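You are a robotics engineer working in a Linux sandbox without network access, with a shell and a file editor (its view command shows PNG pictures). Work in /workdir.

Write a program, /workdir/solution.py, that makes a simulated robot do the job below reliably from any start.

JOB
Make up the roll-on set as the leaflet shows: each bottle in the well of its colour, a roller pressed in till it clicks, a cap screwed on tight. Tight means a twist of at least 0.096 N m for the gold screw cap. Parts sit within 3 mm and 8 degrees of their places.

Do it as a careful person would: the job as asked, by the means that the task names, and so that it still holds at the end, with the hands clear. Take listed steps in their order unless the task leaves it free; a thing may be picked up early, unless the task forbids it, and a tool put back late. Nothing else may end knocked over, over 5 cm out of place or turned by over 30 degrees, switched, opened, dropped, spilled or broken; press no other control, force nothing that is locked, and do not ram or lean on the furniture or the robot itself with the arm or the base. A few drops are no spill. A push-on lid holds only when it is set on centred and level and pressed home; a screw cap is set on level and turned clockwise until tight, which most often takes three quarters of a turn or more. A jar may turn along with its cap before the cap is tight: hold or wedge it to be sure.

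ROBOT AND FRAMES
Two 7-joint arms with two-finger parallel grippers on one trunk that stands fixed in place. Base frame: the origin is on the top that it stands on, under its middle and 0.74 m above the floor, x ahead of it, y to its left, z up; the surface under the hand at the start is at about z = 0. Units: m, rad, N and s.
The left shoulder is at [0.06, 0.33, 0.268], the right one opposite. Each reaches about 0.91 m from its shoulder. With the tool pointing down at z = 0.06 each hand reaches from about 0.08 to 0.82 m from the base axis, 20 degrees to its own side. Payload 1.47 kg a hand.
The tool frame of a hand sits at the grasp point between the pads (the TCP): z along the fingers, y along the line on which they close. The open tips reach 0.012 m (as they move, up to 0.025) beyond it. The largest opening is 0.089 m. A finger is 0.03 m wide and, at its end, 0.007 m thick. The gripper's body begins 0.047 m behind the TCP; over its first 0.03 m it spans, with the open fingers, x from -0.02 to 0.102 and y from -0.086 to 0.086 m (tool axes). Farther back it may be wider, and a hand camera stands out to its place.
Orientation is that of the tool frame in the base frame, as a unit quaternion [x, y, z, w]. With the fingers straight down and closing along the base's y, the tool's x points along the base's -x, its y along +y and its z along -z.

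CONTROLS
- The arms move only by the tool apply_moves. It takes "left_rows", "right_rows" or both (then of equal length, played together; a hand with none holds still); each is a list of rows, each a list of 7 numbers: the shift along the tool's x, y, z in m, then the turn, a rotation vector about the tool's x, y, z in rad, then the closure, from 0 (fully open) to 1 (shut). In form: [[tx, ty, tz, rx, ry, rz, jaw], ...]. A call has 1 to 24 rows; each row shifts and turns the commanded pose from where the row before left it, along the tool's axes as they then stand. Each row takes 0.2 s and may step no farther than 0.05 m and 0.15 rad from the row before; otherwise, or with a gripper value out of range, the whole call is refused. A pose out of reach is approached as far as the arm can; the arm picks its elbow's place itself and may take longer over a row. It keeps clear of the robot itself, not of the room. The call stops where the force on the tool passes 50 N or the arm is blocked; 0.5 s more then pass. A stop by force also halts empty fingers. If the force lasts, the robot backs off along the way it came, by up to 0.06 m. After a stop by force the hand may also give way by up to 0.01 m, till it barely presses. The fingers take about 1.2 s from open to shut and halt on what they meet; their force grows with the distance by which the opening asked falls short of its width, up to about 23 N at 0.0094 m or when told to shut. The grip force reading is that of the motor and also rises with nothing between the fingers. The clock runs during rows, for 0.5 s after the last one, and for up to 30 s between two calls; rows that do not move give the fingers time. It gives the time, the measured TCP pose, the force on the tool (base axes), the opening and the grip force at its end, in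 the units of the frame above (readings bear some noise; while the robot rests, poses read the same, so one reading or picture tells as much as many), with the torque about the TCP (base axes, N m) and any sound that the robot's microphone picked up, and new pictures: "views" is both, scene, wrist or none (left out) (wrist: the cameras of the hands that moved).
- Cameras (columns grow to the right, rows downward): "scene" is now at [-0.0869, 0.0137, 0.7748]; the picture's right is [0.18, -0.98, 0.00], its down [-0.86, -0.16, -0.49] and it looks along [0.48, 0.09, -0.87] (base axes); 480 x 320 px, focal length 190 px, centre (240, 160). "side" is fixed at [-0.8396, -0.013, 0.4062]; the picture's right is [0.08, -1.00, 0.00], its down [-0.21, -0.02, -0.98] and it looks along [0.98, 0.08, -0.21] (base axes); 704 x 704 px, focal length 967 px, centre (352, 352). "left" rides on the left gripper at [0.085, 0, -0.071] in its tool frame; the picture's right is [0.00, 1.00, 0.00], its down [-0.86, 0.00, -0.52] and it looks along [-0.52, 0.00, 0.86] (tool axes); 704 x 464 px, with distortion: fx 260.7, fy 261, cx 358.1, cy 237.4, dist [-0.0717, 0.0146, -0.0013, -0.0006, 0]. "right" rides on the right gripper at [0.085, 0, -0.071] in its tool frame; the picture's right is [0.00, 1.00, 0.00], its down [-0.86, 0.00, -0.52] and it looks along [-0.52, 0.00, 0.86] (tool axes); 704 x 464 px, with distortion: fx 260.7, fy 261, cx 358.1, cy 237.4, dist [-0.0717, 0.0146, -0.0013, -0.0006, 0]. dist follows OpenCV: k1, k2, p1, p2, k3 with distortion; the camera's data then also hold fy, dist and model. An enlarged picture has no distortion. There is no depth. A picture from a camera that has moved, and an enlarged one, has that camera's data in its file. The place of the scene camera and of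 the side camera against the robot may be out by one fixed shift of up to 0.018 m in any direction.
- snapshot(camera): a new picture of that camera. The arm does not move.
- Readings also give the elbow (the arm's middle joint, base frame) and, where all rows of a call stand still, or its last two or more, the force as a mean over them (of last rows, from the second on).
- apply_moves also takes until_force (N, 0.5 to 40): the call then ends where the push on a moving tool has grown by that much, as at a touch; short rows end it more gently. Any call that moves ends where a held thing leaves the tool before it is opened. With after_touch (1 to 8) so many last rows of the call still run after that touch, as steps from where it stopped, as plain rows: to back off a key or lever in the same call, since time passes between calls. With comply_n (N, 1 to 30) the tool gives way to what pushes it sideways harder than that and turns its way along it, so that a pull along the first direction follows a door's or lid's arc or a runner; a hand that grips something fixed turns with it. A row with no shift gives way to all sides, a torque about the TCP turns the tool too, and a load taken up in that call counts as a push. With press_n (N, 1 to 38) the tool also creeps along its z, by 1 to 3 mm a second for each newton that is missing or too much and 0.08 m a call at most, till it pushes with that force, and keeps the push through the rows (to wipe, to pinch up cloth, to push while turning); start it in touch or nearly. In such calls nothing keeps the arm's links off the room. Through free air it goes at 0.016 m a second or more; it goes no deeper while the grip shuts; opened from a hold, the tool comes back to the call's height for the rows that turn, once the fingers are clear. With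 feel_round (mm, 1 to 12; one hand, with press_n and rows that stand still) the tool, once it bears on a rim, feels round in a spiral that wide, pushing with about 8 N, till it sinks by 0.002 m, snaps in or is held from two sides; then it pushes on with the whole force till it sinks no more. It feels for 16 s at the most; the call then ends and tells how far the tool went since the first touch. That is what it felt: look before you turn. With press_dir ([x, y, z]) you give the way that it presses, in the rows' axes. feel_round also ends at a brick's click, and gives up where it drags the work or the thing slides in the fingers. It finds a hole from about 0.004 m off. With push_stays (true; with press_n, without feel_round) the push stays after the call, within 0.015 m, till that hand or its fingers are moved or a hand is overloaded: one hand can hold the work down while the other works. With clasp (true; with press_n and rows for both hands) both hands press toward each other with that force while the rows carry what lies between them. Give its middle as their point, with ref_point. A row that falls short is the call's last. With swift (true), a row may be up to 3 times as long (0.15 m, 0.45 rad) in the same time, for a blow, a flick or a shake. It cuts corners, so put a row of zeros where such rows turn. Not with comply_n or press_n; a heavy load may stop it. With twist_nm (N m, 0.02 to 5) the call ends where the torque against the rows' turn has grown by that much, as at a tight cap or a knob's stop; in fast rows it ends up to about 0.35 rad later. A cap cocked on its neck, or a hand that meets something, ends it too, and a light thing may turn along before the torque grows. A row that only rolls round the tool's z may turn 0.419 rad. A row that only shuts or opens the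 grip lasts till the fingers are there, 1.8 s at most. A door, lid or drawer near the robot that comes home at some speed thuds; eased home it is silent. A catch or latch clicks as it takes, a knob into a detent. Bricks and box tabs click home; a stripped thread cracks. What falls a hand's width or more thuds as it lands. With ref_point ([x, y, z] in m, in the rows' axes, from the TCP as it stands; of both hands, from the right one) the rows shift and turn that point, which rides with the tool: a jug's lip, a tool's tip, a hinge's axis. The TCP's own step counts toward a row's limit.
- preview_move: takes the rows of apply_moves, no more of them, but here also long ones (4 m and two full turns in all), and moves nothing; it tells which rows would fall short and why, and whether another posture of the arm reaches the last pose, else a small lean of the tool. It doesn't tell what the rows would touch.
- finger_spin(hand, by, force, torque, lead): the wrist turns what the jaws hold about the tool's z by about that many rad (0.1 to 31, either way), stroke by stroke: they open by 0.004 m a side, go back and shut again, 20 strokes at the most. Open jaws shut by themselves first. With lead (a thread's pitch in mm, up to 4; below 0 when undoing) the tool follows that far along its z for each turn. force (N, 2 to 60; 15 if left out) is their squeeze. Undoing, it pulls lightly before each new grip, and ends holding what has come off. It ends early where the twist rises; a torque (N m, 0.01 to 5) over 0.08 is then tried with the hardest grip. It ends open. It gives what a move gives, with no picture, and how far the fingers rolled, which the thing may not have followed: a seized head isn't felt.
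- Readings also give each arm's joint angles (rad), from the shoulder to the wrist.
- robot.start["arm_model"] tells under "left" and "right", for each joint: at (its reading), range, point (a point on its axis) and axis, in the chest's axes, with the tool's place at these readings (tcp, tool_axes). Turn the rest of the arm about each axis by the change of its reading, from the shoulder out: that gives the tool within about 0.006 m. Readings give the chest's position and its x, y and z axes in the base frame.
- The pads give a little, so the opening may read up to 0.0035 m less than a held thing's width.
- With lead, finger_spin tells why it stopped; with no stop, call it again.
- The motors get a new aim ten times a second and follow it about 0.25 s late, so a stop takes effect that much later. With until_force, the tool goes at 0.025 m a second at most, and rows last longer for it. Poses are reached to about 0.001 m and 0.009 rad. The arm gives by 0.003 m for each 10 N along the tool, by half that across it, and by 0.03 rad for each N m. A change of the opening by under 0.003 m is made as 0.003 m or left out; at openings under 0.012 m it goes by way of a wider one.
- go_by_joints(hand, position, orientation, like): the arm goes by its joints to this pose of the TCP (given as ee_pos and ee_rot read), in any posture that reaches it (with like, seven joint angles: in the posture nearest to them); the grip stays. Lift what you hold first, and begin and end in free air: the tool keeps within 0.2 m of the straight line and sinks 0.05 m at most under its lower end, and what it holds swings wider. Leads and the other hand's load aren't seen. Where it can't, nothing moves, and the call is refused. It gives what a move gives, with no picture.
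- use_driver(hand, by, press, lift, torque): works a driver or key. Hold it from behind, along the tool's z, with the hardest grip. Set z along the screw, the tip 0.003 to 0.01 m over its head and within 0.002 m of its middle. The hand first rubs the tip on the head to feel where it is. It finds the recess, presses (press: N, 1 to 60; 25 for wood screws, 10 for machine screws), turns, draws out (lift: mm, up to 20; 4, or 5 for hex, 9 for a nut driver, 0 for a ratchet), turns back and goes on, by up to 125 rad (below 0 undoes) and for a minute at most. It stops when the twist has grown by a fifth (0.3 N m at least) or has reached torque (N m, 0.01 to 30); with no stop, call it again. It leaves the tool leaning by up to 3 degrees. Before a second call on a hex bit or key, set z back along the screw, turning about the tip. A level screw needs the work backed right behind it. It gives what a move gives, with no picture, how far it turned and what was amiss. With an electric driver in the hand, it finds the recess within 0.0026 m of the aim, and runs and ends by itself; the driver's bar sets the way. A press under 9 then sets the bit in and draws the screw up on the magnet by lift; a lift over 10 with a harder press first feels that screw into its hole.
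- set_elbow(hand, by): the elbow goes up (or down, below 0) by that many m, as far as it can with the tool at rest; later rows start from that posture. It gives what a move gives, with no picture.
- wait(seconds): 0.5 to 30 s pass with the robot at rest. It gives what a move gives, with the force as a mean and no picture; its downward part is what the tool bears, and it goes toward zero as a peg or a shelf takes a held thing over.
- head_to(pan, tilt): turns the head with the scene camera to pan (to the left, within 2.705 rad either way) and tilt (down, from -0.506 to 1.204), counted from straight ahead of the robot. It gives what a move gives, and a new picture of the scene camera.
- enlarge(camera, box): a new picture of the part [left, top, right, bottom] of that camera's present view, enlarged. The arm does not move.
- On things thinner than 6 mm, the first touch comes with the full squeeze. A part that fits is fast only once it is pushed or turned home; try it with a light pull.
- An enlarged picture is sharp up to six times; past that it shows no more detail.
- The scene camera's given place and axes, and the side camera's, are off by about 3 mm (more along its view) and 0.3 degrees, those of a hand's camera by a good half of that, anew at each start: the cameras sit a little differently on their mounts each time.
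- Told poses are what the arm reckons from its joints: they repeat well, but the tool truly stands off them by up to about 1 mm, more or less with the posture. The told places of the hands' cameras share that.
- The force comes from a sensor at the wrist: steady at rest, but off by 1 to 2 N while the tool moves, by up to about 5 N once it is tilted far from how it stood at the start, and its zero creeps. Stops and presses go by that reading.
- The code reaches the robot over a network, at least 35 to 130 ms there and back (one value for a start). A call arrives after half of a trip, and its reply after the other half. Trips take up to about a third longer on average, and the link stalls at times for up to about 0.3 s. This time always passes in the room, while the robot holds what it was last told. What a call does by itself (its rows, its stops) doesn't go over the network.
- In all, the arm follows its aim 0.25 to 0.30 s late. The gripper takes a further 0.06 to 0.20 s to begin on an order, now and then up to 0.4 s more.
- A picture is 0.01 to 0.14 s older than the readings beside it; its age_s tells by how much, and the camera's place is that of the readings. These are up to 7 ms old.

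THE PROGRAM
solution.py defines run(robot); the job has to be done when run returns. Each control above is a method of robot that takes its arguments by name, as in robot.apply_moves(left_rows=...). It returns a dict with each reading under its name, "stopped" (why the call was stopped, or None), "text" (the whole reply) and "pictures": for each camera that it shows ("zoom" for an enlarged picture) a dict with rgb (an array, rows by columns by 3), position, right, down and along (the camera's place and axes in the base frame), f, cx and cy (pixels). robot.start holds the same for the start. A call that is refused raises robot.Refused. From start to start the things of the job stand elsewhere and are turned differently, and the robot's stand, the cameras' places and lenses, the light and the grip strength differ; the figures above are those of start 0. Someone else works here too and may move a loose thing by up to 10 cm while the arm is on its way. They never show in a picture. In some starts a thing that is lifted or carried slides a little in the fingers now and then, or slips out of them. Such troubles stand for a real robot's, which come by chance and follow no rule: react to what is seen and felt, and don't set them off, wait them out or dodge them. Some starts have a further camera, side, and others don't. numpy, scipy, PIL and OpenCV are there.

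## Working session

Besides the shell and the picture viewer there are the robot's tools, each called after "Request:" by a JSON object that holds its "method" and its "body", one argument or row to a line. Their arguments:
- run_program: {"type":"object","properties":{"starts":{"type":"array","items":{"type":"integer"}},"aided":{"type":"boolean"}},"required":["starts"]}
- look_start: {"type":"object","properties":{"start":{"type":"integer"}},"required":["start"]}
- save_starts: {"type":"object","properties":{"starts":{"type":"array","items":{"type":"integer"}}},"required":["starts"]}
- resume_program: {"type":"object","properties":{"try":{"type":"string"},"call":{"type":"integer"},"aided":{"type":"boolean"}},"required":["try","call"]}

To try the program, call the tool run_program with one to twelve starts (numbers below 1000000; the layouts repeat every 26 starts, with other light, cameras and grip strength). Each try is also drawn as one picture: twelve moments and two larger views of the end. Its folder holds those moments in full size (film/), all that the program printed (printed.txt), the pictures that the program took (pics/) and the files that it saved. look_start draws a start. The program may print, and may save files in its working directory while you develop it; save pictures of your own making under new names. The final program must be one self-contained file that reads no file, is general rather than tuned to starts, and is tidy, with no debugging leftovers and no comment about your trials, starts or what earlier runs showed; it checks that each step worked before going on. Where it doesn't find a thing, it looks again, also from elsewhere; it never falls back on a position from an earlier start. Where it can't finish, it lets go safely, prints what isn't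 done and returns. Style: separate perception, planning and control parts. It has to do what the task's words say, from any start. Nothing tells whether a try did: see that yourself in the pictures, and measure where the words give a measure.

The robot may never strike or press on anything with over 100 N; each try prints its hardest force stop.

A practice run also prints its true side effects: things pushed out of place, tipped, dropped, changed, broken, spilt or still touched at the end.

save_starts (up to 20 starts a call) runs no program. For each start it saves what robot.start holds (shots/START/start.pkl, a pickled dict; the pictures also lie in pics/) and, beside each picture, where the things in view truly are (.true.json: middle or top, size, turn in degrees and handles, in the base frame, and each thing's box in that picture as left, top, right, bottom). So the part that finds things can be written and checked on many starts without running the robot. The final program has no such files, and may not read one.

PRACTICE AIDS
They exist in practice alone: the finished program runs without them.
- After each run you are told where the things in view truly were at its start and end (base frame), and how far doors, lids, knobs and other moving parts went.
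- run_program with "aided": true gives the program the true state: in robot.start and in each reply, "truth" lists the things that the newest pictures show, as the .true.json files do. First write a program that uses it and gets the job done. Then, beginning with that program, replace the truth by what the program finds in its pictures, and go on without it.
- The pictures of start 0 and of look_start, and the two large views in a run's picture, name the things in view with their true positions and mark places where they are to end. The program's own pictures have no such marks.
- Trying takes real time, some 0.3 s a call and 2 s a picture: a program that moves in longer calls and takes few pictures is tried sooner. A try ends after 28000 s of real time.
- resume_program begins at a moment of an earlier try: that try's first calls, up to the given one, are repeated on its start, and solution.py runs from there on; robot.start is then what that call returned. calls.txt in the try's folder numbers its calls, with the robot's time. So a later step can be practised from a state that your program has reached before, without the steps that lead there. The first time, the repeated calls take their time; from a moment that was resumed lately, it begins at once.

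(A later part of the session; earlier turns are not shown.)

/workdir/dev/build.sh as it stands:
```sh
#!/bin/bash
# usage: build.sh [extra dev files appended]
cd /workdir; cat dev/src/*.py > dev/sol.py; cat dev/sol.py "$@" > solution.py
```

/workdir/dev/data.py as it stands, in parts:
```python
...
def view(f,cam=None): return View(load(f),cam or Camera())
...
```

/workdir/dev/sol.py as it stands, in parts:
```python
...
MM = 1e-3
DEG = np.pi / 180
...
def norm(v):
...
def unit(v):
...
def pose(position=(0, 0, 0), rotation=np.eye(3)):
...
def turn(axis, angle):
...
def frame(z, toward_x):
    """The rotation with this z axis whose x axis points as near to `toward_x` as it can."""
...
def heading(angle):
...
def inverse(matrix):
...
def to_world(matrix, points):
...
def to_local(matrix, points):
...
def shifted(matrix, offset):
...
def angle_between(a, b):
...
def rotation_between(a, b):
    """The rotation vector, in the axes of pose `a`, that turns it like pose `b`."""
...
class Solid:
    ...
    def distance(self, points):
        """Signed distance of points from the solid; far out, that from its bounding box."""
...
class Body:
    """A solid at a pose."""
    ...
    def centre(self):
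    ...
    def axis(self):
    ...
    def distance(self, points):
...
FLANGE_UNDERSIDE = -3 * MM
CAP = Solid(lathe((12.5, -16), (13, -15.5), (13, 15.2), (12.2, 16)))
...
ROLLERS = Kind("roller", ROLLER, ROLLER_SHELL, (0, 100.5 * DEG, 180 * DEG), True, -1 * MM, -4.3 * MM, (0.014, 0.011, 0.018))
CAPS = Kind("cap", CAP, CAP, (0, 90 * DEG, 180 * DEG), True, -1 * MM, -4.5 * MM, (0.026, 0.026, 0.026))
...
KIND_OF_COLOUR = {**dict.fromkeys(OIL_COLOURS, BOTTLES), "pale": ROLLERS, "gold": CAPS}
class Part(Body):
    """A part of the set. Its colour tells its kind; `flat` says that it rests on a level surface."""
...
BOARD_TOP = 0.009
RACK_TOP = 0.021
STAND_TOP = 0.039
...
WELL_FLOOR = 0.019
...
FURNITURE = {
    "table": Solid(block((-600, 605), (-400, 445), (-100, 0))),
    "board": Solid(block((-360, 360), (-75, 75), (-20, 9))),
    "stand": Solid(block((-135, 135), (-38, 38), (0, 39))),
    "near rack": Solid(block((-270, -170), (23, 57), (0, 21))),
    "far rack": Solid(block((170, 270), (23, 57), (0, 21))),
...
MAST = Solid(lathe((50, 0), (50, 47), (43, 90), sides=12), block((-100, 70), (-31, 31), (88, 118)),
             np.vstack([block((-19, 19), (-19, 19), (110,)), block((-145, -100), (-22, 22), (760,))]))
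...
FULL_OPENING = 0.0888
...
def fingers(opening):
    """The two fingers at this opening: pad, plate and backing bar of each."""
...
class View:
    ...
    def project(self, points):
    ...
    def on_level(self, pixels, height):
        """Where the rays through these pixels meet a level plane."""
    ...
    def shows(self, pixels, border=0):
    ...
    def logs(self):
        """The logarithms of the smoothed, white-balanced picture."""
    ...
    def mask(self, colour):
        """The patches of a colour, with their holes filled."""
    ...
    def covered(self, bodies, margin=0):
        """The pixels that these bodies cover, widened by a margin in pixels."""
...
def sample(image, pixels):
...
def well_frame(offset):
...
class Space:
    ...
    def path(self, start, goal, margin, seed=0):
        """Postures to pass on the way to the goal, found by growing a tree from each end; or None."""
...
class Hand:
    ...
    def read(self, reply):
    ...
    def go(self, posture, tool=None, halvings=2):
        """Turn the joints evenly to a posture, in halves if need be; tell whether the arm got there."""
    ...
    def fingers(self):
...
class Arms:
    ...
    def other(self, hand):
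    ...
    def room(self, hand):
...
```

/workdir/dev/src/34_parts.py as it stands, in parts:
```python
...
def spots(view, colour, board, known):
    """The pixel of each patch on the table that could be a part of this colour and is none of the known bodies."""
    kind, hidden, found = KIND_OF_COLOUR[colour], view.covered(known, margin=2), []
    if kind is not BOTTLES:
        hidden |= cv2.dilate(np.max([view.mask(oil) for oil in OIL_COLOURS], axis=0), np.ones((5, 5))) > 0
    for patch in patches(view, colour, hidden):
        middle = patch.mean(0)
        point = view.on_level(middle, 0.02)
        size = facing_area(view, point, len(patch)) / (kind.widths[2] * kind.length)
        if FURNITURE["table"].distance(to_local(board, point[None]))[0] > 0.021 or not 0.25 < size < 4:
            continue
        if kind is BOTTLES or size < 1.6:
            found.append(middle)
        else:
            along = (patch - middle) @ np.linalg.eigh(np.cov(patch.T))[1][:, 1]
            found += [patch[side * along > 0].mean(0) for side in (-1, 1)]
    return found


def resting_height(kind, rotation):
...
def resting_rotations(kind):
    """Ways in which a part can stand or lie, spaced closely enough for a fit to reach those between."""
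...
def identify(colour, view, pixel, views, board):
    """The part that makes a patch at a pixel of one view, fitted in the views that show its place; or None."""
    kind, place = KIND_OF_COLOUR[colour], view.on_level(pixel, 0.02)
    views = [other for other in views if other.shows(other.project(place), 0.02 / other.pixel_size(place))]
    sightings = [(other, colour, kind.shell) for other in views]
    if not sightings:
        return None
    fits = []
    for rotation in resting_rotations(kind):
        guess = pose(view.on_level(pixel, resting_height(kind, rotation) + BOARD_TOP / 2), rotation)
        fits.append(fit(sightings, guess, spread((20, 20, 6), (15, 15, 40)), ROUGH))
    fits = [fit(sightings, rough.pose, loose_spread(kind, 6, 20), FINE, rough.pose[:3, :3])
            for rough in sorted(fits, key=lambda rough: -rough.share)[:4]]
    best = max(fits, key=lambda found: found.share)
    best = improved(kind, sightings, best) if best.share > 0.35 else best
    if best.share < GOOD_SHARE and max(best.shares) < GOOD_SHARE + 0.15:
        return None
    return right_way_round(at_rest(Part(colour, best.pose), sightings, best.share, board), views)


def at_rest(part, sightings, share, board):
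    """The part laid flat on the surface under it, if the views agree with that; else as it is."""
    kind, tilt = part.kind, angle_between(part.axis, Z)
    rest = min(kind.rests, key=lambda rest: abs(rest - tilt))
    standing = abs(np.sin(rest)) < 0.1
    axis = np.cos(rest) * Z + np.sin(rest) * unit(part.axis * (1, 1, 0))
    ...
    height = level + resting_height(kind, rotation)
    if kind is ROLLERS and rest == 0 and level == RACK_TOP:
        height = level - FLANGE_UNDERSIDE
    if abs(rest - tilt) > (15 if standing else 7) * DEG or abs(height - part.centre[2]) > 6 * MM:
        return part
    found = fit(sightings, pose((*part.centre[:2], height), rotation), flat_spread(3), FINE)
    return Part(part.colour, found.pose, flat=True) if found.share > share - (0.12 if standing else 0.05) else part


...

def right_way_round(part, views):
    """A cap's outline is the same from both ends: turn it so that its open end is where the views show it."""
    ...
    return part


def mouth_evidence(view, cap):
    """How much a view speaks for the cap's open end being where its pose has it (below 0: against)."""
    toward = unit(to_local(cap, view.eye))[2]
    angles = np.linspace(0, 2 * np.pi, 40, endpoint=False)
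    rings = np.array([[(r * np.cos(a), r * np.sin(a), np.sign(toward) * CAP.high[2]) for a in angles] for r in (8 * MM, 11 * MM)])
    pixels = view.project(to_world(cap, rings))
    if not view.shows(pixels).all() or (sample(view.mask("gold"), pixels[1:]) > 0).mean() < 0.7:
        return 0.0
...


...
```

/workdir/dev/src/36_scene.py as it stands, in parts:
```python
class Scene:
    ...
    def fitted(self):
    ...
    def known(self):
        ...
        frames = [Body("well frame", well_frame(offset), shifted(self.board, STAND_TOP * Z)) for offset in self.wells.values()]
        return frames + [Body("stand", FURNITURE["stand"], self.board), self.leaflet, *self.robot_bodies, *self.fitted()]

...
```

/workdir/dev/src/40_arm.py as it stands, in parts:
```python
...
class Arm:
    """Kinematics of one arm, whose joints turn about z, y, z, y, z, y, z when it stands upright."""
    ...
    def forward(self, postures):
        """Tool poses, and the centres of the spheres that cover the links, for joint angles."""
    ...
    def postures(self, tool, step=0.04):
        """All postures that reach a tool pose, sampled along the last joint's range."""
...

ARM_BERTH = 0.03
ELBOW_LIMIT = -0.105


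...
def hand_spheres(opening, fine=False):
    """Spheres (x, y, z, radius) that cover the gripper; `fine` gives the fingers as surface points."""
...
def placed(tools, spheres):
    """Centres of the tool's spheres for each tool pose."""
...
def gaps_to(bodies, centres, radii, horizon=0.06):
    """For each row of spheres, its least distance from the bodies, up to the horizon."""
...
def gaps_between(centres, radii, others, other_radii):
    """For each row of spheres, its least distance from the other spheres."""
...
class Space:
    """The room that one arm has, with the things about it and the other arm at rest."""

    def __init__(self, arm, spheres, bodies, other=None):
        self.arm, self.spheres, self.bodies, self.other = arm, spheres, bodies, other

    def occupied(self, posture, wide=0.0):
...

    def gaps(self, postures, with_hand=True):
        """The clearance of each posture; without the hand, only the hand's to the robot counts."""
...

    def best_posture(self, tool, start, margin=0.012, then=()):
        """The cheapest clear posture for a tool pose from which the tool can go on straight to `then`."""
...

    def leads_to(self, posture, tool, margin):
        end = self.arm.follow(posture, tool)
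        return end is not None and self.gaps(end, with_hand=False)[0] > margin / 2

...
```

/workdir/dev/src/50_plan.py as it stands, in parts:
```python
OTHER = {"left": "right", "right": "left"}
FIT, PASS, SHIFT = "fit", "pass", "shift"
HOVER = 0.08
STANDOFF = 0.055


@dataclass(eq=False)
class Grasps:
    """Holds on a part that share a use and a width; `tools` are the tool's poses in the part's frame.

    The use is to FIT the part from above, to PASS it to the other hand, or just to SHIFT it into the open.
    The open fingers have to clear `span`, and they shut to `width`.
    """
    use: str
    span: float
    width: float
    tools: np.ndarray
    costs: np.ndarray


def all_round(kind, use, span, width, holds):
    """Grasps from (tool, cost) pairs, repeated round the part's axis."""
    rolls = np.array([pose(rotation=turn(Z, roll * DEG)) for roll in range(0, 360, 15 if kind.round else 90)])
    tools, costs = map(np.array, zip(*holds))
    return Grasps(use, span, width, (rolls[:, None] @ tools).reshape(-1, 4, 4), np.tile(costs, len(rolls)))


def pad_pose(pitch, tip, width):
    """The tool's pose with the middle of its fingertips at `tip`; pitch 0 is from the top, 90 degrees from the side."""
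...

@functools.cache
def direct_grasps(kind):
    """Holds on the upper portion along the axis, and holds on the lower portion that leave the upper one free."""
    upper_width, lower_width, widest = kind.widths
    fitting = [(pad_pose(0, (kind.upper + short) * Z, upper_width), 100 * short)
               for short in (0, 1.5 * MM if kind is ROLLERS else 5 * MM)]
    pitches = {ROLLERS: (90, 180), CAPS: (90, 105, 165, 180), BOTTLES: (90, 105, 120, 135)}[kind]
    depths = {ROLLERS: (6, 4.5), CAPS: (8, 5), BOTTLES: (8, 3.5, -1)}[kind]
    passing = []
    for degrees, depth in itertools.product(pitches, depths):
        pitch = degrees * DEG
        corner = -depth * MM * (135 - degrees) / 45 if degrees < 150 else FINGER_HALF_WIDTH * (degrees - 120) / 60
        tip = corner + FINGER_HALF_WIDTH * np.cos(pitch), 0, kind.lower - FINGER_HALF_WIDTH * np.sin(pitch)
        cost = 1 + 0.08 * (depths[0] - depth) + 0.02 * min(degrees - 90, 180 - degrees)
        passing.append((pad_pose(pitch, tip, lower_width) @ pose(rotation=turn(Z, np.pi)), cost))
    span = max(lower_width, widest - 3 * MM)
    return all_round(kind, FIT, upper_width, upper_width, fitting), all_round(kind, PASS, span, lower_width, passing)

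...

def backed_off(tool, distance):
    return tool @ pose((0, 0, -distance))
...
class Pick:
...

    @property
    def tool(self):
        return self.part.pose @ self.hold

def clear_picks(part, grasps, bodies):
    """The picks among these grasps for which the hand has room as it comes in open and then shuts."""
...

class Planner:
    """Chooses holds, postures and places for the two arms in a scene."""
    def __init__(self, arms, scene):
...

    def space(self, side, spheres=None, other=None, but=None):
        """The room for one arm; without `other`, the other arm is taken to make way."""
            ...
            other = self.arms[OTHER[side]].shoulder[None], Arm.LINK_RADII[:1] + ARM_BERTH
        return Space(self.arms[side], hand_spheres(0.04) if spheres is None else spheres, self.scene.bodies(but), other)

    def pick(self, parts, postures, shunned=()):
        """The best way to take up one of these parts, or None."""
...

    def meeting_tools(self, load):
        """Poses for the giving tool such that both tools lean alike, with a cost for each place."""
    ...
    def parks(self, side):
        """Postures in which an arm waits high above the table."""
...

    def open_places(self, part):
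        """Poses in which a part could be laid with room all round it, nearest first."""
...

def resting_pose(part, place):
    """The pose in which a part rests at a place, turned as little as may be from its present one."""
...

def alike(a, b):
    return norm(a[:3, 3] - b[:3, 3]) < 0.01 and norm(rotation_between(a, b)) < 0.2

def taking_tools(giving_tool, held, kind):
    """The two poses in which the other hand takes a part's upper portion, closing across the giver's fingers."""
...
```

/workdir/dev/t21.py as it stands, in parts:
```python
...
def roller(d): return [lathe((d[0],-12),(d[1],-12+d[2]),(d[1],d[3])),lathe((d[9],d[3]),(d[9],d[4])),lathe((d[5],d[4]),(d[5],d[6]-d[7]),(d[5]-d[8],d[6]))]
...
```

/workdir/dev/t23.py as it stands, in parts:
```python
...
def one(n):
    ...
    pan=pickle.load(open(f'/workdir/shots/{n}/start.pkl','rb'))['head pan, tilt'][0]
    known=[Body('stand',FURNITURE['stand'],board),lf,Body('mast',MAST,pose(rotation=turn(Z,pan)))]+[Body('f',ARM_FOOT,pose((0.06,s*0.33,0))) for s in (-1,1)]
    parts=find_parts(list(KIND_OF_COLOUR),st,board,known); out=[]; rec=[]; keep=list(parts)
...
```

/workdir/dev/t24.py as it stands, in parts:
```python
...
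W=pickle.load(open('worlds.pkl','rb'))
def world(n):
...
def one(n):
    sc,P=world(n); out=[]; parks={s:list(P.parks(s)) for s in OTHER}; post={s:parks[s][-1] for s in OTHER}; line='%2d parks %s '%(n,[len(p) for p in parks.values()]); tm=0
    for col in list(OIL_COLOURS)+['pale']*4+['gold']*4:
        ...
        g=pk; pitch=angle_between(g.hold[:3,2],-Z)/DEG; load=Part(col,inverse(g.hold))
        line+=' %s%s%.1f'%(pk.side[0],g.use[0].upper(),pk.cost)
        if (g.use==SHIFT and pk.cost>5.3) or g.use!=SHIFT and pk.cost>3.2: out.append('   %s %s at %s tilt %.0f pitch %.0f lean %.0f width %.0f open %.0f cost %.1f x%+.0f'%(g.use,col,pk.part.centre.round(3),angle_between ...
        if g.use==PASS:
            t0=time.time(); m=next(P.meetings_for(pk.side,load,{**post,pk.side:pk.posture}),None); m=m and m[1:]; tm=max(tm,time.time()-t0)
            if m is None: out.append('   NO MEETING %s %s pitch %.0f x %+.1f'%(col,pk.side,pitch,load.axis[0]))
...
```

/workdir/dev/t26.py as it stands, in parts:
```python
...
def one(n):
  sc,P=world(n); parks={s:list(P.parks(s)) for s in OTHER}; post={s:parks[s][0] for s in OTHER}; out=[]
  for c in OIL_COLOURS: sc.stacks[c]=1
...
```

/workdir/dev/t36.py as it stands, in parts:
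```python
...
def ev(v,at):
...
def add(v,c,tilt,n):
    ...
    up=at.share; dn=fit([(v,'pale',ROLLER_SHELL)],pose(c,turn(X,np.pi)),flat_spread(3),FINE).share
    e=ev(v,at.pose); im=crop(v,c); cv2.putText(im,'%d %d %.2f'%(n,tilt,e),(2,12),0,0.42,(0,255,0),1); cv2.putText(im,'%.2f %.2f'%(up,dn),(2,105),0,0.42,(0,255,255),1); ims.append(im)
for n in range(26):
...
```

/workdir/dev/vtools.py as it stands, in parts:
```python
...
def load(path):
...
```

View /workdir/dev/m1.png

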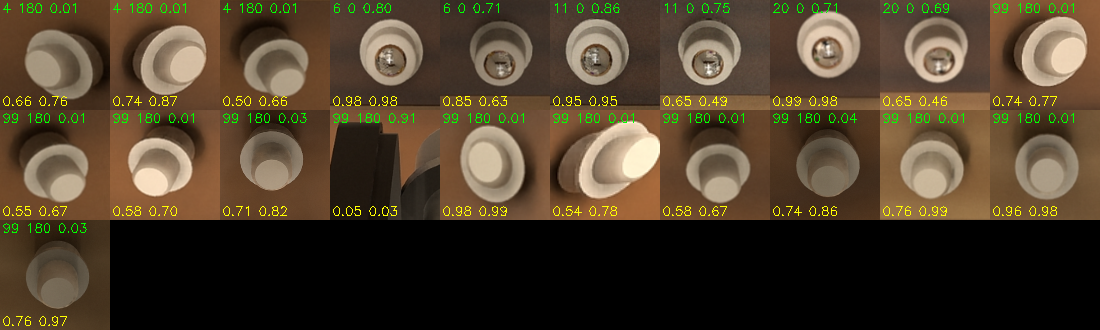

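```bash
cd /workdir; cp -r dev/src dev/src_ctx5; python - <<'EOF'
p='dev/src/34_parts.py'; s=open(p).read()
def rep(a,b):
    global s
    assert s.count(a)==1,(s.count(a),a)
    s=s.replace(a,b)
rep('''    kind, hidden, found = KIND_OF_COLOUR[colour], view.covered(known, margin=2), []
''','''    kind, found = KIND_OF_COLOUR[colour], []
    marble = [Body("stand", FURNITURE["stand"], board)] if kind is ROLLERS else []
    hidden = view.covered(known + marble, margin=2)
''')
rep('''    fits = []
    for rotation in resting_rotations(kind):
        guess = pose(view.on_level(pixel, resting_height(kind, rotation) + BOARD_TOP / 2), rotation)
''','''    fits, levels = [], [BOARD_TOP / 2]
    if FURNITURE["stand"].distance(to_local(board, view.on_level([pixel], STAND_TOP + 0.01)))[0] < 0.015:
        levels += [WELL_FLOOR, STAND_TOP]
    for level, rotation in itertools.product(levels, resting_rotations(kind)):
        guess = pose(view.on_level(pixel, resting_height(kind, rotation) + level), rotation)
''')
rep('''    if kind is ROLLERS and rest == 0 and level == RACK_TOP:
        height = level - FLANGE_UNDERSIDE
''','''    racked = kind is ROLLERS and rest == 0 and level == RACK_TOP
    if racked:
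        height = level - FLANGE_UNDERSIDE
''')
rep('''if found.share > share - (0.12 if standing else 0.05) else part''','''if racked or found.share > share - (0.12 if standing else 0.05) else part''')
a=s.index('def right_way_round'); b=s.index('def mouth_evidence')
s=s[:a]+'''def right_way_round(part, views, doubt=0.0):
    """Caps and standing rollers have much the same outline from both ends: turn them as their ends show."""
    evidence = mouth_evidence if part.kind is CAPS else ball_evidence if part.kind is ROLLERS else None
    if evidence and sum(evidence(view, part.pose) for view in views) < -doubt:
        return Part(part.colour, part.pose @ pose(rotation=turn(X, np.pi)), part.flat)
    return part


def end_rings(view, at, height, radii):
    """Pixels of rings on the end of a part that faces the camera, and how squarely its top faces it."""
    toward = unit(to_local(at, view.eye))[2]
    rings = [[r * heading(a) + np.sign(toward) * height * Z for a in np.arange(40) * 9 * DEG] for r in radii]
    return view.project(to_world(at, rings)), toward


def ball_evidence(view, roller):
    """How much a view speaks for a standing roller's glinting ball being where its pose has it (below 0: against)."""
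    pixels, toward = end_rings(view, roller, 11 * MM, np.array([0.8, 1.8, 2.8]) * MM)
    if abs(roller[2, 2]) < 0.9 or not view.shows(pixels).all() or (sample(view.mask("pale"), pixels) > 0).mean() < 0.7:
        return 0.0
    contrast = np.ptp(np.percentile(sample(view.logs(), pixels).mean(-1), (20, 80)))
    return toward * abs(toward) * np.clip(np.log(contrast / 0.15 + 1e-3), -1, 1)


'''+s[b:]
rep('''    toward = unit(to_local(cap, view.eye))[2]
    angles = np.linspace(0, 2 * np.pi, 40, endpoint=False)
    rings = np.array([[(r * np.cos(a), r * np.sin(a), np.sign(toward) * CAP.high[2]) for a in angles] for r in (8 * MM, 11 * MM)])
    pixels = view.project(to_world(cap, rings))
''','''    pixels, toward = end_rings(view, cap, CAP.high[2], (8 * MM, 11 * MM))
''')
open(p,'w').write(s)
p='dev/src/36_scene.py'; s=open(p).read()
rep('''frames + [Body("stand", FURNITURE["stand"], self.board), self.leaflet, *self.robot_bodies, *self.fitted()]''','''frames + [self.leaflet, *self.robot_bodies, *self.fitted()]''')
open(p,'w').write(s)
p='dev/t23.py'; s=open(p).read()
rep('''known=[Body('stand',FURNITURE['stand'],board),lf,''','''known=[Body('w',well_frame(o),shifted(board,STAND_TOP*Z)) for o in wells.values()]+[lf,''')
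open(p,'w').write(s)
p='dev/t36.py'; s=open(p).read()
rep("e=ev(v,at.pose);","e=ball_evidence(v,at.pose); print(n,tilt,round(e,2),end=' | ');")
open(p,'w').write(s)
EOF
export OMP_NUM_THREADS=1 OPENBLAS_NUM_THREADS=1; dev/build.sh; cd dev; python t36.py; echo; cp worlds.pkl worlds_old.pkl; time python t23.py | cut -c1-150
```

```text
4 180 -0.77 | 4 180 -0.82 | 4 180 -0.63 | 6 0 0.77 | 6 0 0.81 | 11 0 0.94 | 11 0 0.81 | 20 0 0.94 | 20 0 0.67 | 99 180 -0.82 | 99 180 -0.63 | 99 180 -0.66 | 99 180 -0.81 | 99 180 0.0 | 99 180 -0.95 | 99 180 -0.61 | 99 180 -0.62 | 99 180 -0.81 | 99 180 -0.8 | 99 180 -0.95 | 99 180 -0.81 | 
0  pale [0.393, 0.312, 0.009] [ 1.2 -1.5 -1.9] tilt 83/83 False
5  pale [0.33, -0.068, 0.009] [-1.   1.   2.5] tilt 67/68 False
8  gold [0.164, 0.014, 0.018] [ 0.1 -0.4 -1.2] tilt 71/70 False
10  gold [0.115, -0.168, 0.018] [-1.7 -0.6 -4.2] tilt 110/111 False
11  purple [0.523, 0.161, 0.033] [-0.5 -0.9 -0. ] tilt 59/60 False
11  gold [0.066, -0.118, 0.018] [ 0.3  0.5 -0.2] tilt 68/67 False
12  gold [0.159, -0.246, 0.013] [ 3.2 -0.4  0. ] tilt 90/90 True
12  gold [0.134, -0.02, 0.018] [ 2.4 -0.1  0.4] tilt 113/114 False
13  red [0.28, -0.089, 0.028] [ 0.5 -1.9 -1.3] tilt 61/61 False
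13  gold [0.425, 0.341, 0.018] [ 0.8 -0.6 -1.4] tilt 114/115 False
14  red [0.391, 0.019, 0.024] [ 0.7 -0.1  1. ] tilt 70/69 False
15  purple [0.414, -0.02, 0.03] [-0.1 -0.8  0. ] tilt 55/55 False
15  red [0.292, -0.137, 0.033] [-1.   0.4 -0.7] tilt 44/44 False
15  gold [0.129, -0.143, 0.022] [0.5 0.9 0.5] tilt 95/90 False
16  gold [0.151, 0.076, 0.017] [1.3 0.6 2.9] tilt 74/73 False
17  pale [0.519, 0.402, 0.018] [-2.6  1.5 -0.5] tilt 100/101 True
17  gold [0.279, 0.202, 0.017] [-0.2  0.5  1.1] tilt 107/108 False
18  gold [0.401, 0.322, 0.017] [ 1.5  1.3 -0. ] tilt 72/70 False
21  pale [0.4, 0.009, 0.009] [-0.2  0.4  2.2] tilt 70/71 False
22  pale [0.371, 0.026, 0.009] [0.5 0.5 3.1] tilt 67/67 False
22  gold [0.132, 0.056, 0.017] [ 2.2 -1.5 -0. ] tilt 73/72 False
22  gold [0.151, -0.075, 0.022] [ 3.1 -2.1  0. ] tilt 90/90 True
bottle 104 [ 0.092  -0.1928  0.0663] [0.8193 0.7733 0.1923] tilt 0.2
roller 102 [ 0.0952 -0.0996  0.1848] [0.862  0.7613 0.6742] tilt 0.5
cap 104 [ 0.2942 -0.1468 -0.0297] [0.8934 0.8894 0.5453] tilt 0.6
9.90326714515686
real	1m44.231s
user	3m6.702s
sys	0m10.276s
```

```bash
cd /workdir; python - <<'EOF'
def rep(a,b):
    global s
    assert s.count(a)==1,(s.count(a),a)
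    s=s.replace(a,b)
def cut(a,b,new):
    global s
    i=s.index(a); j=s.index(b,i); s=s[:i]+new+s[j:]
p='dev/src/40_arm.py'; s=open(p).read()
rep('''ARM_BERTH = 0.03
''','''ARM_BERTH = 0.03
SELF_BERTH = 0.018
''')
rep('''    def __init__(self, arm, spheres, bodies, other=None):
        self.arm, self.spheres, self.bodies, self.other = arm, spheres, bodies, other
''','''    def __init__(self, arm, spheres, bodies, robot_bodies, other):
        self.arm, self.spheres, self.bodies, self.robot_bodies, self.other = arm, spheres, bodies, robot_bodies, other
''')
cut('    def gaps(self','    def best_posture','''    def gaps(self, postures, with_hand=True, sliding=False):
        """The clearance of each posture; without the hand, only the hand's to the robot counts.

        The arm goes by its joints only with a wide berth to the robot's own parts; it may slide closer.
        """
        tools, links = self.arm.forward(postures)
        hand, hand_radii, link_radii = placed(tools, self.spheres), self.spheres[:, 3], Arm.LINK_RADII
        outer, outer_radii = np.hstack([links[:, 6:], hand]), np.r_[link_radii[6:], hand_radii]
        berth = 0 if sliding else SELF_BERTH
        gaps = [gaps_to(self.bodies, links[:, 2:], link_radii[2:]),
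                gaps_to([self.arm.foot] if sliding else self.robot_bodies, outer, outer_radii, 0.08) - berth,
                gaps_between(hand, hand_radii, links[:, :6], link_radii[:6]) - berth,
                gaps_between(links, link_radii, *self.other),
                links[:, 3, 0] - ELBOW_LIMIT]
        if with_hand:
            gaps += [gaps_to(self.bodies, hand, hand_radii), gaps_between(hand, hand_radii, *self.other)]
        return np.min(gaps, axis=0)

''')
rep('''self.gaps(end, with_hand=False)[0] > margin / 2''','''self.gaps(end, with_hand=False, sliding=True)[0] > margin / 2''')
open(p,'w').write(s)

p='dev/src/50_plan.py'; s=open(p).read()
rep('''FIT, PASS, SHIFT = "fit", "pass", "shift"
HOVER = 0.08
''','''FIT, PASS, SHIFT, PUSH = "fit", "pass", "shift", "push"
LEAST_COSTS = {FIT: 0, PASS: 1, SHIFT: 4, PUSH: 6}
HOVER = 0.08
''')
rep('''for short in (0, 1.5 * MM if kind is ROLLERS else 5 * MM)]''','''for short in np.array((0, 1.5, 3.5) if kind is ROLLERS else (0, 5)) * MM]''')
rep('''return Grasps(use, span, width, (rolls[:, None] @ tools).reshape(-1, 4, 4), np.tile(costs, len(rolls)))''',
    '''return Grasps(use, span, width, (rolls[:, None] @ tools).reshape(-1, 4, 4), np.tile(costs, len(rolls)) + LEAST_COSTS[use])''')
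rep('''cost = 1 + 0.08 * (depths[0] - depth)''','''cost = 0.08 * (depths[0] - depth)''')
cut('@functools.cache\ndef shifting_grasps','def backed_off','''@functools.cache
def shifting_grasps(kind):
    """Holds across the middle from any side, and holds from one flat end to the other."""
    middle, families = (-2.2 * MM if kind is ROLLERS else 0) * Z, []
    for endwise in (False,) if kind is ROLLERS else (False, True):
        width, holds = kind.length if endwise else kind.widths[2], []
        for pitch, flipped, depth, aside in itertools.product(
                (90,) if endwise else range(0, 181, 15), (False, True), (7, 5), (0, -4, 4, -8, 8, -11, 11)):
            tool = pose(middle, turn(X, endwise * 90 * DEG)) @ pad_pose(pitch * DEG, (0, 0, 0), width)
            cost = 0.1 * (7 - depth) + 0.006 * aside ** 2 + 0.6 * endwise
            holds.append((tool @ pose((aside * MM, 0, depth * MM), turn(Z, np.pi * flipped)), cost))
        families.append(all_round(kind, SHIFT, width, width, holds))
    return families


''')
cut('@dataclass(eq=False)\nclass Pick','    @property\n    def tool','''@dataclass(eq=False)
class Pick:
    """A plan to take up a part, or to push it by `shove`; `hold` is the tool's pose in the part's frame.

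    The arm goes by its joints to `posture`, where the tool is `back` short of the hold, and slides on from there.
    """
    part: Part
    use: str
    hold: np.ndarray
    width: float
    opening: float
    cost: float
    shove: np.ndarray = field(default_factory=lambda: np.zeros(3))
    side: str = None
    posture: np.ndarray = None
    back: float = HOVER

''')
cut('def clear_picks','class Planner','''def roomy(tools, costs, bodies, hand, also=np.zeros((0, 4))):
    """The indices and costs of the best tool poses for which a hand has room, also on its way in."""
    leans = np.arccos(np.clip(-tools[:, 2, 2], -1, 1))
    sweep = np.vstack([hand - (0, 0, back, 0) for back in (0, 0.012, 0.035, HOVER)] + [also])
    sweep[:, 3] += 0.03 * np.maximum(-sweep[:, 2], 0)
    kept = np.flatnonzero(leans < 50 * DEG)
    for spheres, most in ((hand[hand[:, 2] > hand[:, 2].max() - 3 * MM], 400), (hand, 150), (sweep, 40)):
        gaps = gaps_to(bodies, placed(tools[kept], spheres), spheres[:, 3], horizon=0.004)
        totals = costs[kept] + 2 * leans[kept] ** 2 + 0.5 * np.maximum(3 - gaps / MM, 0)
        order = [i for i in np.argsort(totals) if gaps[i] > 1.2 * MM][:most]
        kept, totals = kept[order], totals[order]
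    return zip(kept, totals)


def clear_picks(part, grasps, bodies):
    """The picks among these grasps for which the hand has room as it comes in open and then shuts."""
    tools, shut, picks = part.pose @ grasps.tools, hand_spheres(grasps.width, fine=True), []
    for slack, cramped in ((0.012, 0), (0.007, 0.4), (0.004, 1.2)):
        opening = min(grasps.span + slack, FULL_OPENING)
        picks += [Pick(part, grasps.use, grasps.tools[i], grasps.width, opening, cost)
                  for i, cost in roomy(tools, grasps.costs + cramped, bodies, hand_spheres(opening, fine=True), shut)]
    return picks


# Rings of points that mark out the room which a hand needs over a place.
FUNNEL = np.array([radius * heading(angle) + height * Z for angle in np.arange(16) * np.pi / 8 for radius, height in
                   np.array([(15, 4), (28, 4), (41, 4), (54, 4), (60, 40), (90, 90), (130, 140)]) * MM])


def crowding(bodies, places):
    """The share of the hand's room over each place that things take up."""
    points = (places[:, None] + FUNNEL).reshape(-1, 1, 3)
    return (gaps_to(bodies, points, 0) < 2 * MM).reshape(len(places), -1).mean(1)


def pushing_tools(part, way):
    """Tool poses, with their costs, for shut fingertips that stand behind a part and face the way it is to go."""
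    heights, across = to_world(part.pose, part.solid.corners)[:, 2], np.cross(Z, way)
    height = min(np.ptp(heights), 0.028)
    rear = -(part.solid.corners @ (way @ part.pose[:3, :3])).min()
    tips = fingers(0).corners
    leans = [turn(way, lean * DEG) for lean in (0, 20, -20, 35, -35, 47, -47)] + [turn(across, lean * DEG) for lean in (25, -25)]
    for lean, facing in itertools.product(leans, (across, -across)):
        rotation = lean @ frame(-Z, facing)
        depths = tips @ rotation[2]
        lowest = rotation @ tips[depths < depths.min() + MM].mean(0)
        for level, behind, aside in itertools.product((0.3, 0.5, 0.75), (4, 7, 10, 13), (0, 5, -5, 10, -10)):
            tip = part.centre * (1, 1, 0) + (heights.min() + level * height) * Z - (rear + behind * MM) * way + aside * MM * across
            yield pose(tip - lowest, rotation), 2 * abs(level - 0.4) + 0.005 * aside ** 2


def clear_pushes(part, bodies, open_place):
    """Ways to push a part toward where there is more room."""
    corners, runs, shoves, picks = to_world(part.pose, part.solid.corners), np.arange(17) * 0.005, [], []
    foot = np.r_[part.centre[:2], corners[:, 2].min()]
    for way in map(heading, np.arange(24) * 15 * DEG):
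        gaps = gaps_to(bodies, corners[corners[:, 2] > foot[2] + 3 * MM] + runs[:, None, None] * way, 0)
        ends = foot + np.outer(runs[np.cumprod(gaps > min(gaps[0], 1.5 * MM) - 0.5 * MM) > 0][5:], way)
        if len(ends):
            costs = 10 * crowding(bodies, ends) + 6 * (norm(ends - open_place) - norm(foot - open_place)) + 5 * norm(ends - foot)
            shoves.append((costs.min(), ends[costs.argmin()] - foot))
    hand = hand_spheres(0, fine=True)
    for cost, shove in sorted(shoves, key=lambda pair: pair[0])[:12]:
        tools, costs = map(np.array, zip(*pushing_tools(part, unit(shove))))
        for i, total in roomy(tools, costs + LEAST_COSTS[PUSH] + cost, bodies + [part], hand):
            track = np.array([shifted(tools[i], share * shove) for share in np.linspace(0, 1, 7)])
            if gaps_to(bodies, placed(track, hand), hand[:, 3]).min() > 1.2 * MM:
                picks.append(Pick(part, PUSH, inverse(part.pose) @ tools[i], 0, 0, total, shove))
    return picks


''')
rep('''        return Space(self.arms[side], hand_spheres(0.04) if spheres is None else spheres, self.scene.bodies(but), other)
''','''        spheres = hand_spheres(0.04) if spheres is None else spheres
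        return Space(self.arms[side], spheres, self.scene.bodies(), self.scene.robot_bodies, other)
''')
rep('''def space(self, side, spheres=None, other=None, but=None):''','''def space(self, side, spheres=None, other=None):''')
cut('    def pick(self','    def meeting_tools','''    def picks(self, part, use):
        bodies = self.scene.bodies(but=part)
        if use == PUSH:
            return clear_pushes(part, bodies, to_world(self.scene.board, OPEN_PLACE))
        families = shifting_grasps(part.kind) if use == SHIFT else direct_grasps(part.kind)
        return [pick for grasps in families if grasps.use == use for pick in clear_picks(part, grasps, bodies)]

    def pick(self, parts, postures, shunned=(), uses=tuple(LEAST_COSTS)):
        """The best way to get at one of these parts, or None; ways like the shunned picks cost more."""
        best, least = None, np.inf
        for use in uses:
            picks = [pick for part in parts if least > LEAST_COSTS[use] + 0.8 for pick in self.picks(part, use)]
            for pick, side in itertools.product(sorted(picks, key=lambda pick: pick.cost)[:300], postures):
                cost = pick.cost + sum(3 * likeness(pick.tool, other.tool) for other in shunned if other.side == side)
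                for back, detour in ((HOVER, 0), (2 * HOVER, 0.8)):
                    if cost + detour + 0.3 < least:
                        posture, effort = self.space(side, hand_spheres(pick.opening)).best_posture(
                            backed_off(pick.tool, back), postures[side], then=[pick.tool, shifted(pick.tool, pick.shove)])
                        if cost + detour + 0.4 * effort < least and self.berth(side, posture, postures) is not None:
                            least = cost + detour + 0.4 * effort
                            best = replace(pick, cost=least, side=side, posture=posture, back=back)
        return best

''')
rep('''STANDOFF = 0.055
''','''STANDOFF = 0.055
OPEN_PLACE = np.array([0.04, 0.15, 0])
''')
cut('    def open_places','def resting_pose','''    def open_places(self):
        """Places on the table in front of the board where a part can be laid, the roomiest and most central first."""
        offsets = np.array(list(itertools.product(np.arange(-0.2, 0.25, 0.02), np.arange(-0.02, 0.1, 0.02), [0.0])))
        places = to_world(self.scene.board, OPEN_PLACE + offsets)
        return places[np.argsort(crowding(self.scene.bodies(), places) + 0.05 * norm(offsets))]


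''')
cut('def alike','def taking_tools','''def likeness(a, b):
    return np.exp(-(norm(a[:3, 3] - b[:3, 3]) / 0.03) ** 2 - (norm(rotation_between(a, b)) / 0.6) ** 2)


''')
open(p,'w').write(s)
p='dev/t24.py'; s=open(p).read()
rep("post={s:parks[s][-1] for s in OTHER}","post={s:parks[s][0] for s in OTHER}")
rep("g.use[0].upper()","{PUSH:'U'}.get(g.use,g.use[0].upper())+('+' if pk.back>HOVER else '')")
rep("cost %.1f x%+.0f'%(","cost %.1f x%+.0f %s'%(")
rep("pk.cost,load.axis[0]))","pk.cost,load.axis[0],pk.shove.round(3)[:2] if pk.use==PUSH else ''))")
rep("g.use!=SHIFT and pk.cost>3.2","g.use!=SHIFT and pk.cost>4")
rep("        if g.use==PASS:\n","        if g.use==PASS and 0:\n")
open(p,'w').write(s)
EOF
export OMP_NUM_THREADS=1 OPENBLAS_NUM_THREADS=1; dev/build.sh; cd dev; time python t24.py 3 13 16 20 | cut -c1-170
```

```text
 3 parks [7, 2]  rF0.2 rF0.4 lP2.0 rP1.7 rP2.5 rP3.0 rS4.6 lU7.7 lP1.2 lP1.6 lP3.1 lS5.3 t3.5
   push pale at [0.512 0.321 0.018] tilt 101 pitch 109 lean 20 width 0 open 0 cost 7.7 x+0 [-0.016 -0.058]
13 parks [7, 2]  lP2.0 rF0.3 lP1.5 lF0.2 rP1.8 lP1.9 lP3.6 rU8.1 rP1.3 rP2.4 lP2.5 lP3.3 t9.2
   push pale at [0.197 0.009 0.018] tilt 100 pitch 85 lean 20 width 0 open 0 cost 8.1 x-1 [ 0.039 -0.039]
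16 parks [7, 2]  lP1.7 lF0.5 lP1.7 rP1.6 rP1.3 rP1.3 lP1.4 lP3.0 lP1.4 lP2.0 lP2.5 t1.1
   NONE gold [([0.058, 0.018, 0.013], 90)]
20 parks [7, 4]  rS5.3 lS+5.4 lF0.2 rF0.3 rF0.5 lP1.3 lP1.4 rU+8.2 lP1.2 lP2.1 rP3.7 rS6.1 t8.4
   shift red at [ 0.294 -0.167  0.014] tilt 90 pitch 90 lean 0 width 28 open 40 cost 5.3 x-1 
   shift green at [ 0.122 -0.187  0.042] tilt 0 pitch 15 lean 15 width 28 open 40 cost 5.4 x-0 
   push pale at [ 0.075 -0.027  0.009] tilt 100 pitch 87 lean 35 width 0 open 0 cost 8.2 x-0 [0.04  0.069]
   shift gold at [ 0.107 -0.252  0.022] tilt 90 pitch 90 lean 30 width 32 open 44 cost 6.1 x+0 
real	0m32.419s
user	0m42.450s
sys	0m0.814s
```

```bash
cd /workdir/dev; export OMP_NUM_THREADS=1 OPENBLAS_NUM_THREADS=1; cat > t37.py <<'EOF'
from t24 import *
sc,P=world(16); part=[p for p in sc.loose if norm(p.centre-(0.058,0.018,0.013))<0.01][0]; sc.loose=[part]
print(part.axis, W[16]['pan'])
bodies=sc.bodies(but=part); corners=to_world(part.pose,part.solid.corners); print('gap to mast',sc.robot_bodies[0].distance(corners).min())
runs=np.arange(17)*0.005; foot=np.r_[part.centre[:2],0]; hand=hand_spheres(0,fine=True)
for a in range(0,360,15):
    way=heading(a*DEG); gaps=gaps_to(bodies,corners[corners[:,2]>0.003]+runs[:,None,None]*way,0)
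    n=(np.cumprod(gaps>min(gaps[0],1.5*MM)-0.5*MM)>0).sum()
    if n>1:
        tools,costs=map(np.array,zip(*pushing_tools(part,way)))
        tips=hand[hand[:,2]>hand[:,2].max()-3*MM]; g1=gaps_to(bodies+[part],placed(tools,tips),tips[:,3]); g2=gaps_to(bodies+[part],placed(tools,hand),hand[:,3])
        print(a,n,(g1>1.2*MM).sum(),(g2>1.2*MM).sum(),len(list(roomy(tools,costs,bodies+[part],hand))),g2.max().round(4))
print(len(P.picks(part,PUSH)))
EOF
python t37.py; grep -n "16" /workdir/runs/*start16*/printed.txt | head -3; ls /workdir/shots/16/pics
```

```text
[-0.2091  0.9779  0.0004] 0.274
gap to mast 0.0005138834988623608
0 7 0 0 0 -0.0173
15 9 0 0 0 -0.0191
30 17 0 0 0 -0.0192
45 17 0 0 0 -0.0186
60 17 24 0 0 -0.0143
75 17 132 0 0 -0.0072
90 17 216 0 0 0.0003
270 2 512 28 6 0.0059
285 3 342 11 7 0.0059
300 5 284 9 9 0.0018
315 5 164 0 0 -0.0046
330 5 60 0 0 -0.0126
345 6 0 0 0 -0.0167
0
000_left.json
000_left.png
000_left.true.json
000_right.json
000_right.png
000_right.true.json
000_scene.json
000_scene.png
000_scene.true.json
000_side.json
000_side.png
000_side.true.json
```

```bash
cd /workdir/dev; export OMP_NUM_THREADS=1 OPENBLAS_NUM_THREADS=1; cat > t38.py <<'EOF'
from t24 import *
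def one(a):
    n,c=a; sc,P=world(n); part=min(sc.loose,key=lambda p:norm(p.centre[:2]-c)); sc.loose=[p for p in sc.loose if p is part or p.kind is CAPS and part.kind is not CAPS]; out=[]
    b=np.arctan2(c[1],c[0])
    for pan in (W[n]['pan'],b+np.pi/2,b-np.pi/2):
        sc.robot_bodies[0]=Body('mast',MAST,pose(rotation=turn(Z,pan))); post={s:next(P.parks(s)) for s in OTHER}
        pk=P.pick([part],post); out.append('%d %s pan %.2f %s'%(n,part.name,pan,pk and (pk.side,pk.use,round(pk.cost,1),pk.back,round(angle_between(pk.tool[:3,2],-Z)/DEG),pk.shove.round(3))))
    return out
if __name__=='__main__':
    for out in multiprocessing.Pool(2).imap(one,[(16,(0.058,0.018)),(20,(0.075,-0.027)),(5,(0.111,0.014)),(7,(0.08,0.067)),(3,(0.076,-0.061)),(2,(0.016,-0.156))]): print('\n'.join(out))
EOF
python t38.py; python - <<'EOF'
import json,glob
for n in (23,24):
    seen={}
    for f in glob.glob(f'/workdir/shots/{n}/pics/*.true.json'):
        j=json.load(open(f)); j=j['things'] if isinstance(j,dict) and 'things' in j else j
        for t in j:
            if 'roller' in t['name']: seen[tuple(t['centre'])]=t['tilt']
    print(n,seen)
EOF
python - <<'EOF'
import pickle,numpy as np,sys
sys.path.insert(0,'/workdir/dev')
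W=pickle.load(open('/workdir/dev/worlds.pkl','rb'))
for n in (23,24): print(n,[(c,p[:3,3].round(3).tolist()) for c,p,f in W[n]['parts'] if c=='pale'])
EOF
```

```text
16 gold cap pan 0.27 None
16 gold cap pan 1.87 ('left', 'shift', np.float64(6.1), 0.08, 15, array([0., 0., 0.]))
16 gold cap pan -1.27 ('left', 'shift', np.float64(6.1), 0.08, 15, array([0., 0., 0.]))
20 pale roller pan -0.05 ('right', 'push', np.float64(8.2), 0.16, 35, array([0.04 , 0.069, 0.   ]))
20 pale roller pan 1.23 ('left', 'push', np.float64(7.4), 0.08, 20, array([0.04 , 0.069, 0.   ]))
20 pale roller pan -1.92 ('right', 'push', np.float64(7.7), 0.08, 35, array([0.019, 0.072, 0.   ]))
5 green bottle pan -0.00 ('left', 'pass', np.float64(4.7), 0.08, 30, array([0., 0., 0.]))
5 green bottle pan 1.70 ('left', 'pass', np.float64(2.3), 0.08, 0, array([0., 0., 0.]))
5 green bottle pan -1.45 ('left', 'pass', np.float64(2.3), 0.08, 0, array([0., 0., 0.]))
7 green bottle pan 0.28 ('left', 'pass', np.float64(4.6), 0.08, 30, array([0., 0., 0.]))
7 green bottle pan 2.27 ('left', 'pass', np.float64(2.6), 0.08, 15, array([0., 0., 0.]))
7 green bottle pan -0.87 ('left', 'pass', np.float64(2.6), 0.08, 15, array([0., 0., 0.]))
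3 gold cap pan 0.07 ('left', 'shift', np.float64(5.3), 0.08, 15, array([0., 0., 0.]))
3 gold cap pan 0.89 ('left', 'shift', np.float64(5.1), 0.08, 15, array([0., 0., 0.]))
3 gold cap pan -2.25 ('right', 'shift', np.float64(5.3), 0.08, 15, array([0., 0., 0.]))
2 gold cap pan 0.11 ('right', 'pass', np.float64(3.4), 0.08, 15, array([0., 0., 0.]))
2 gold cap pan 0.10 ('right', 'pass', np.float64(3.4), 0.08, 15, array([0., 0., 0.]))
2 gold cap pan -3.04 ('right', 'pass', np.float64(3.7), 0.08, 15, array([0., 0., 0.]))
23 {(0.351, -0.011, 0.008): 100, (0.563, 0.465, 0.009): 101, (0.198, -0.02, 0.018): 101}
24 {(0.4, 0.101, 0.018): 101, (0.543, 0.32, 0.018): 101, (0.262, -0.077, 0.008): 100}
23 [('pale', [0.564, 0.464, 0.009]), ('pale', [0.197, -0.021, 0.018]), ('pale', [0.351, -0.012, 0.009])]
24 [('pale', [0.543, 0.32, 0.018]), ('pale', [0.399, 0.102, 0.018]), ('pale', [0.261, -0.077, 0.009])]
```

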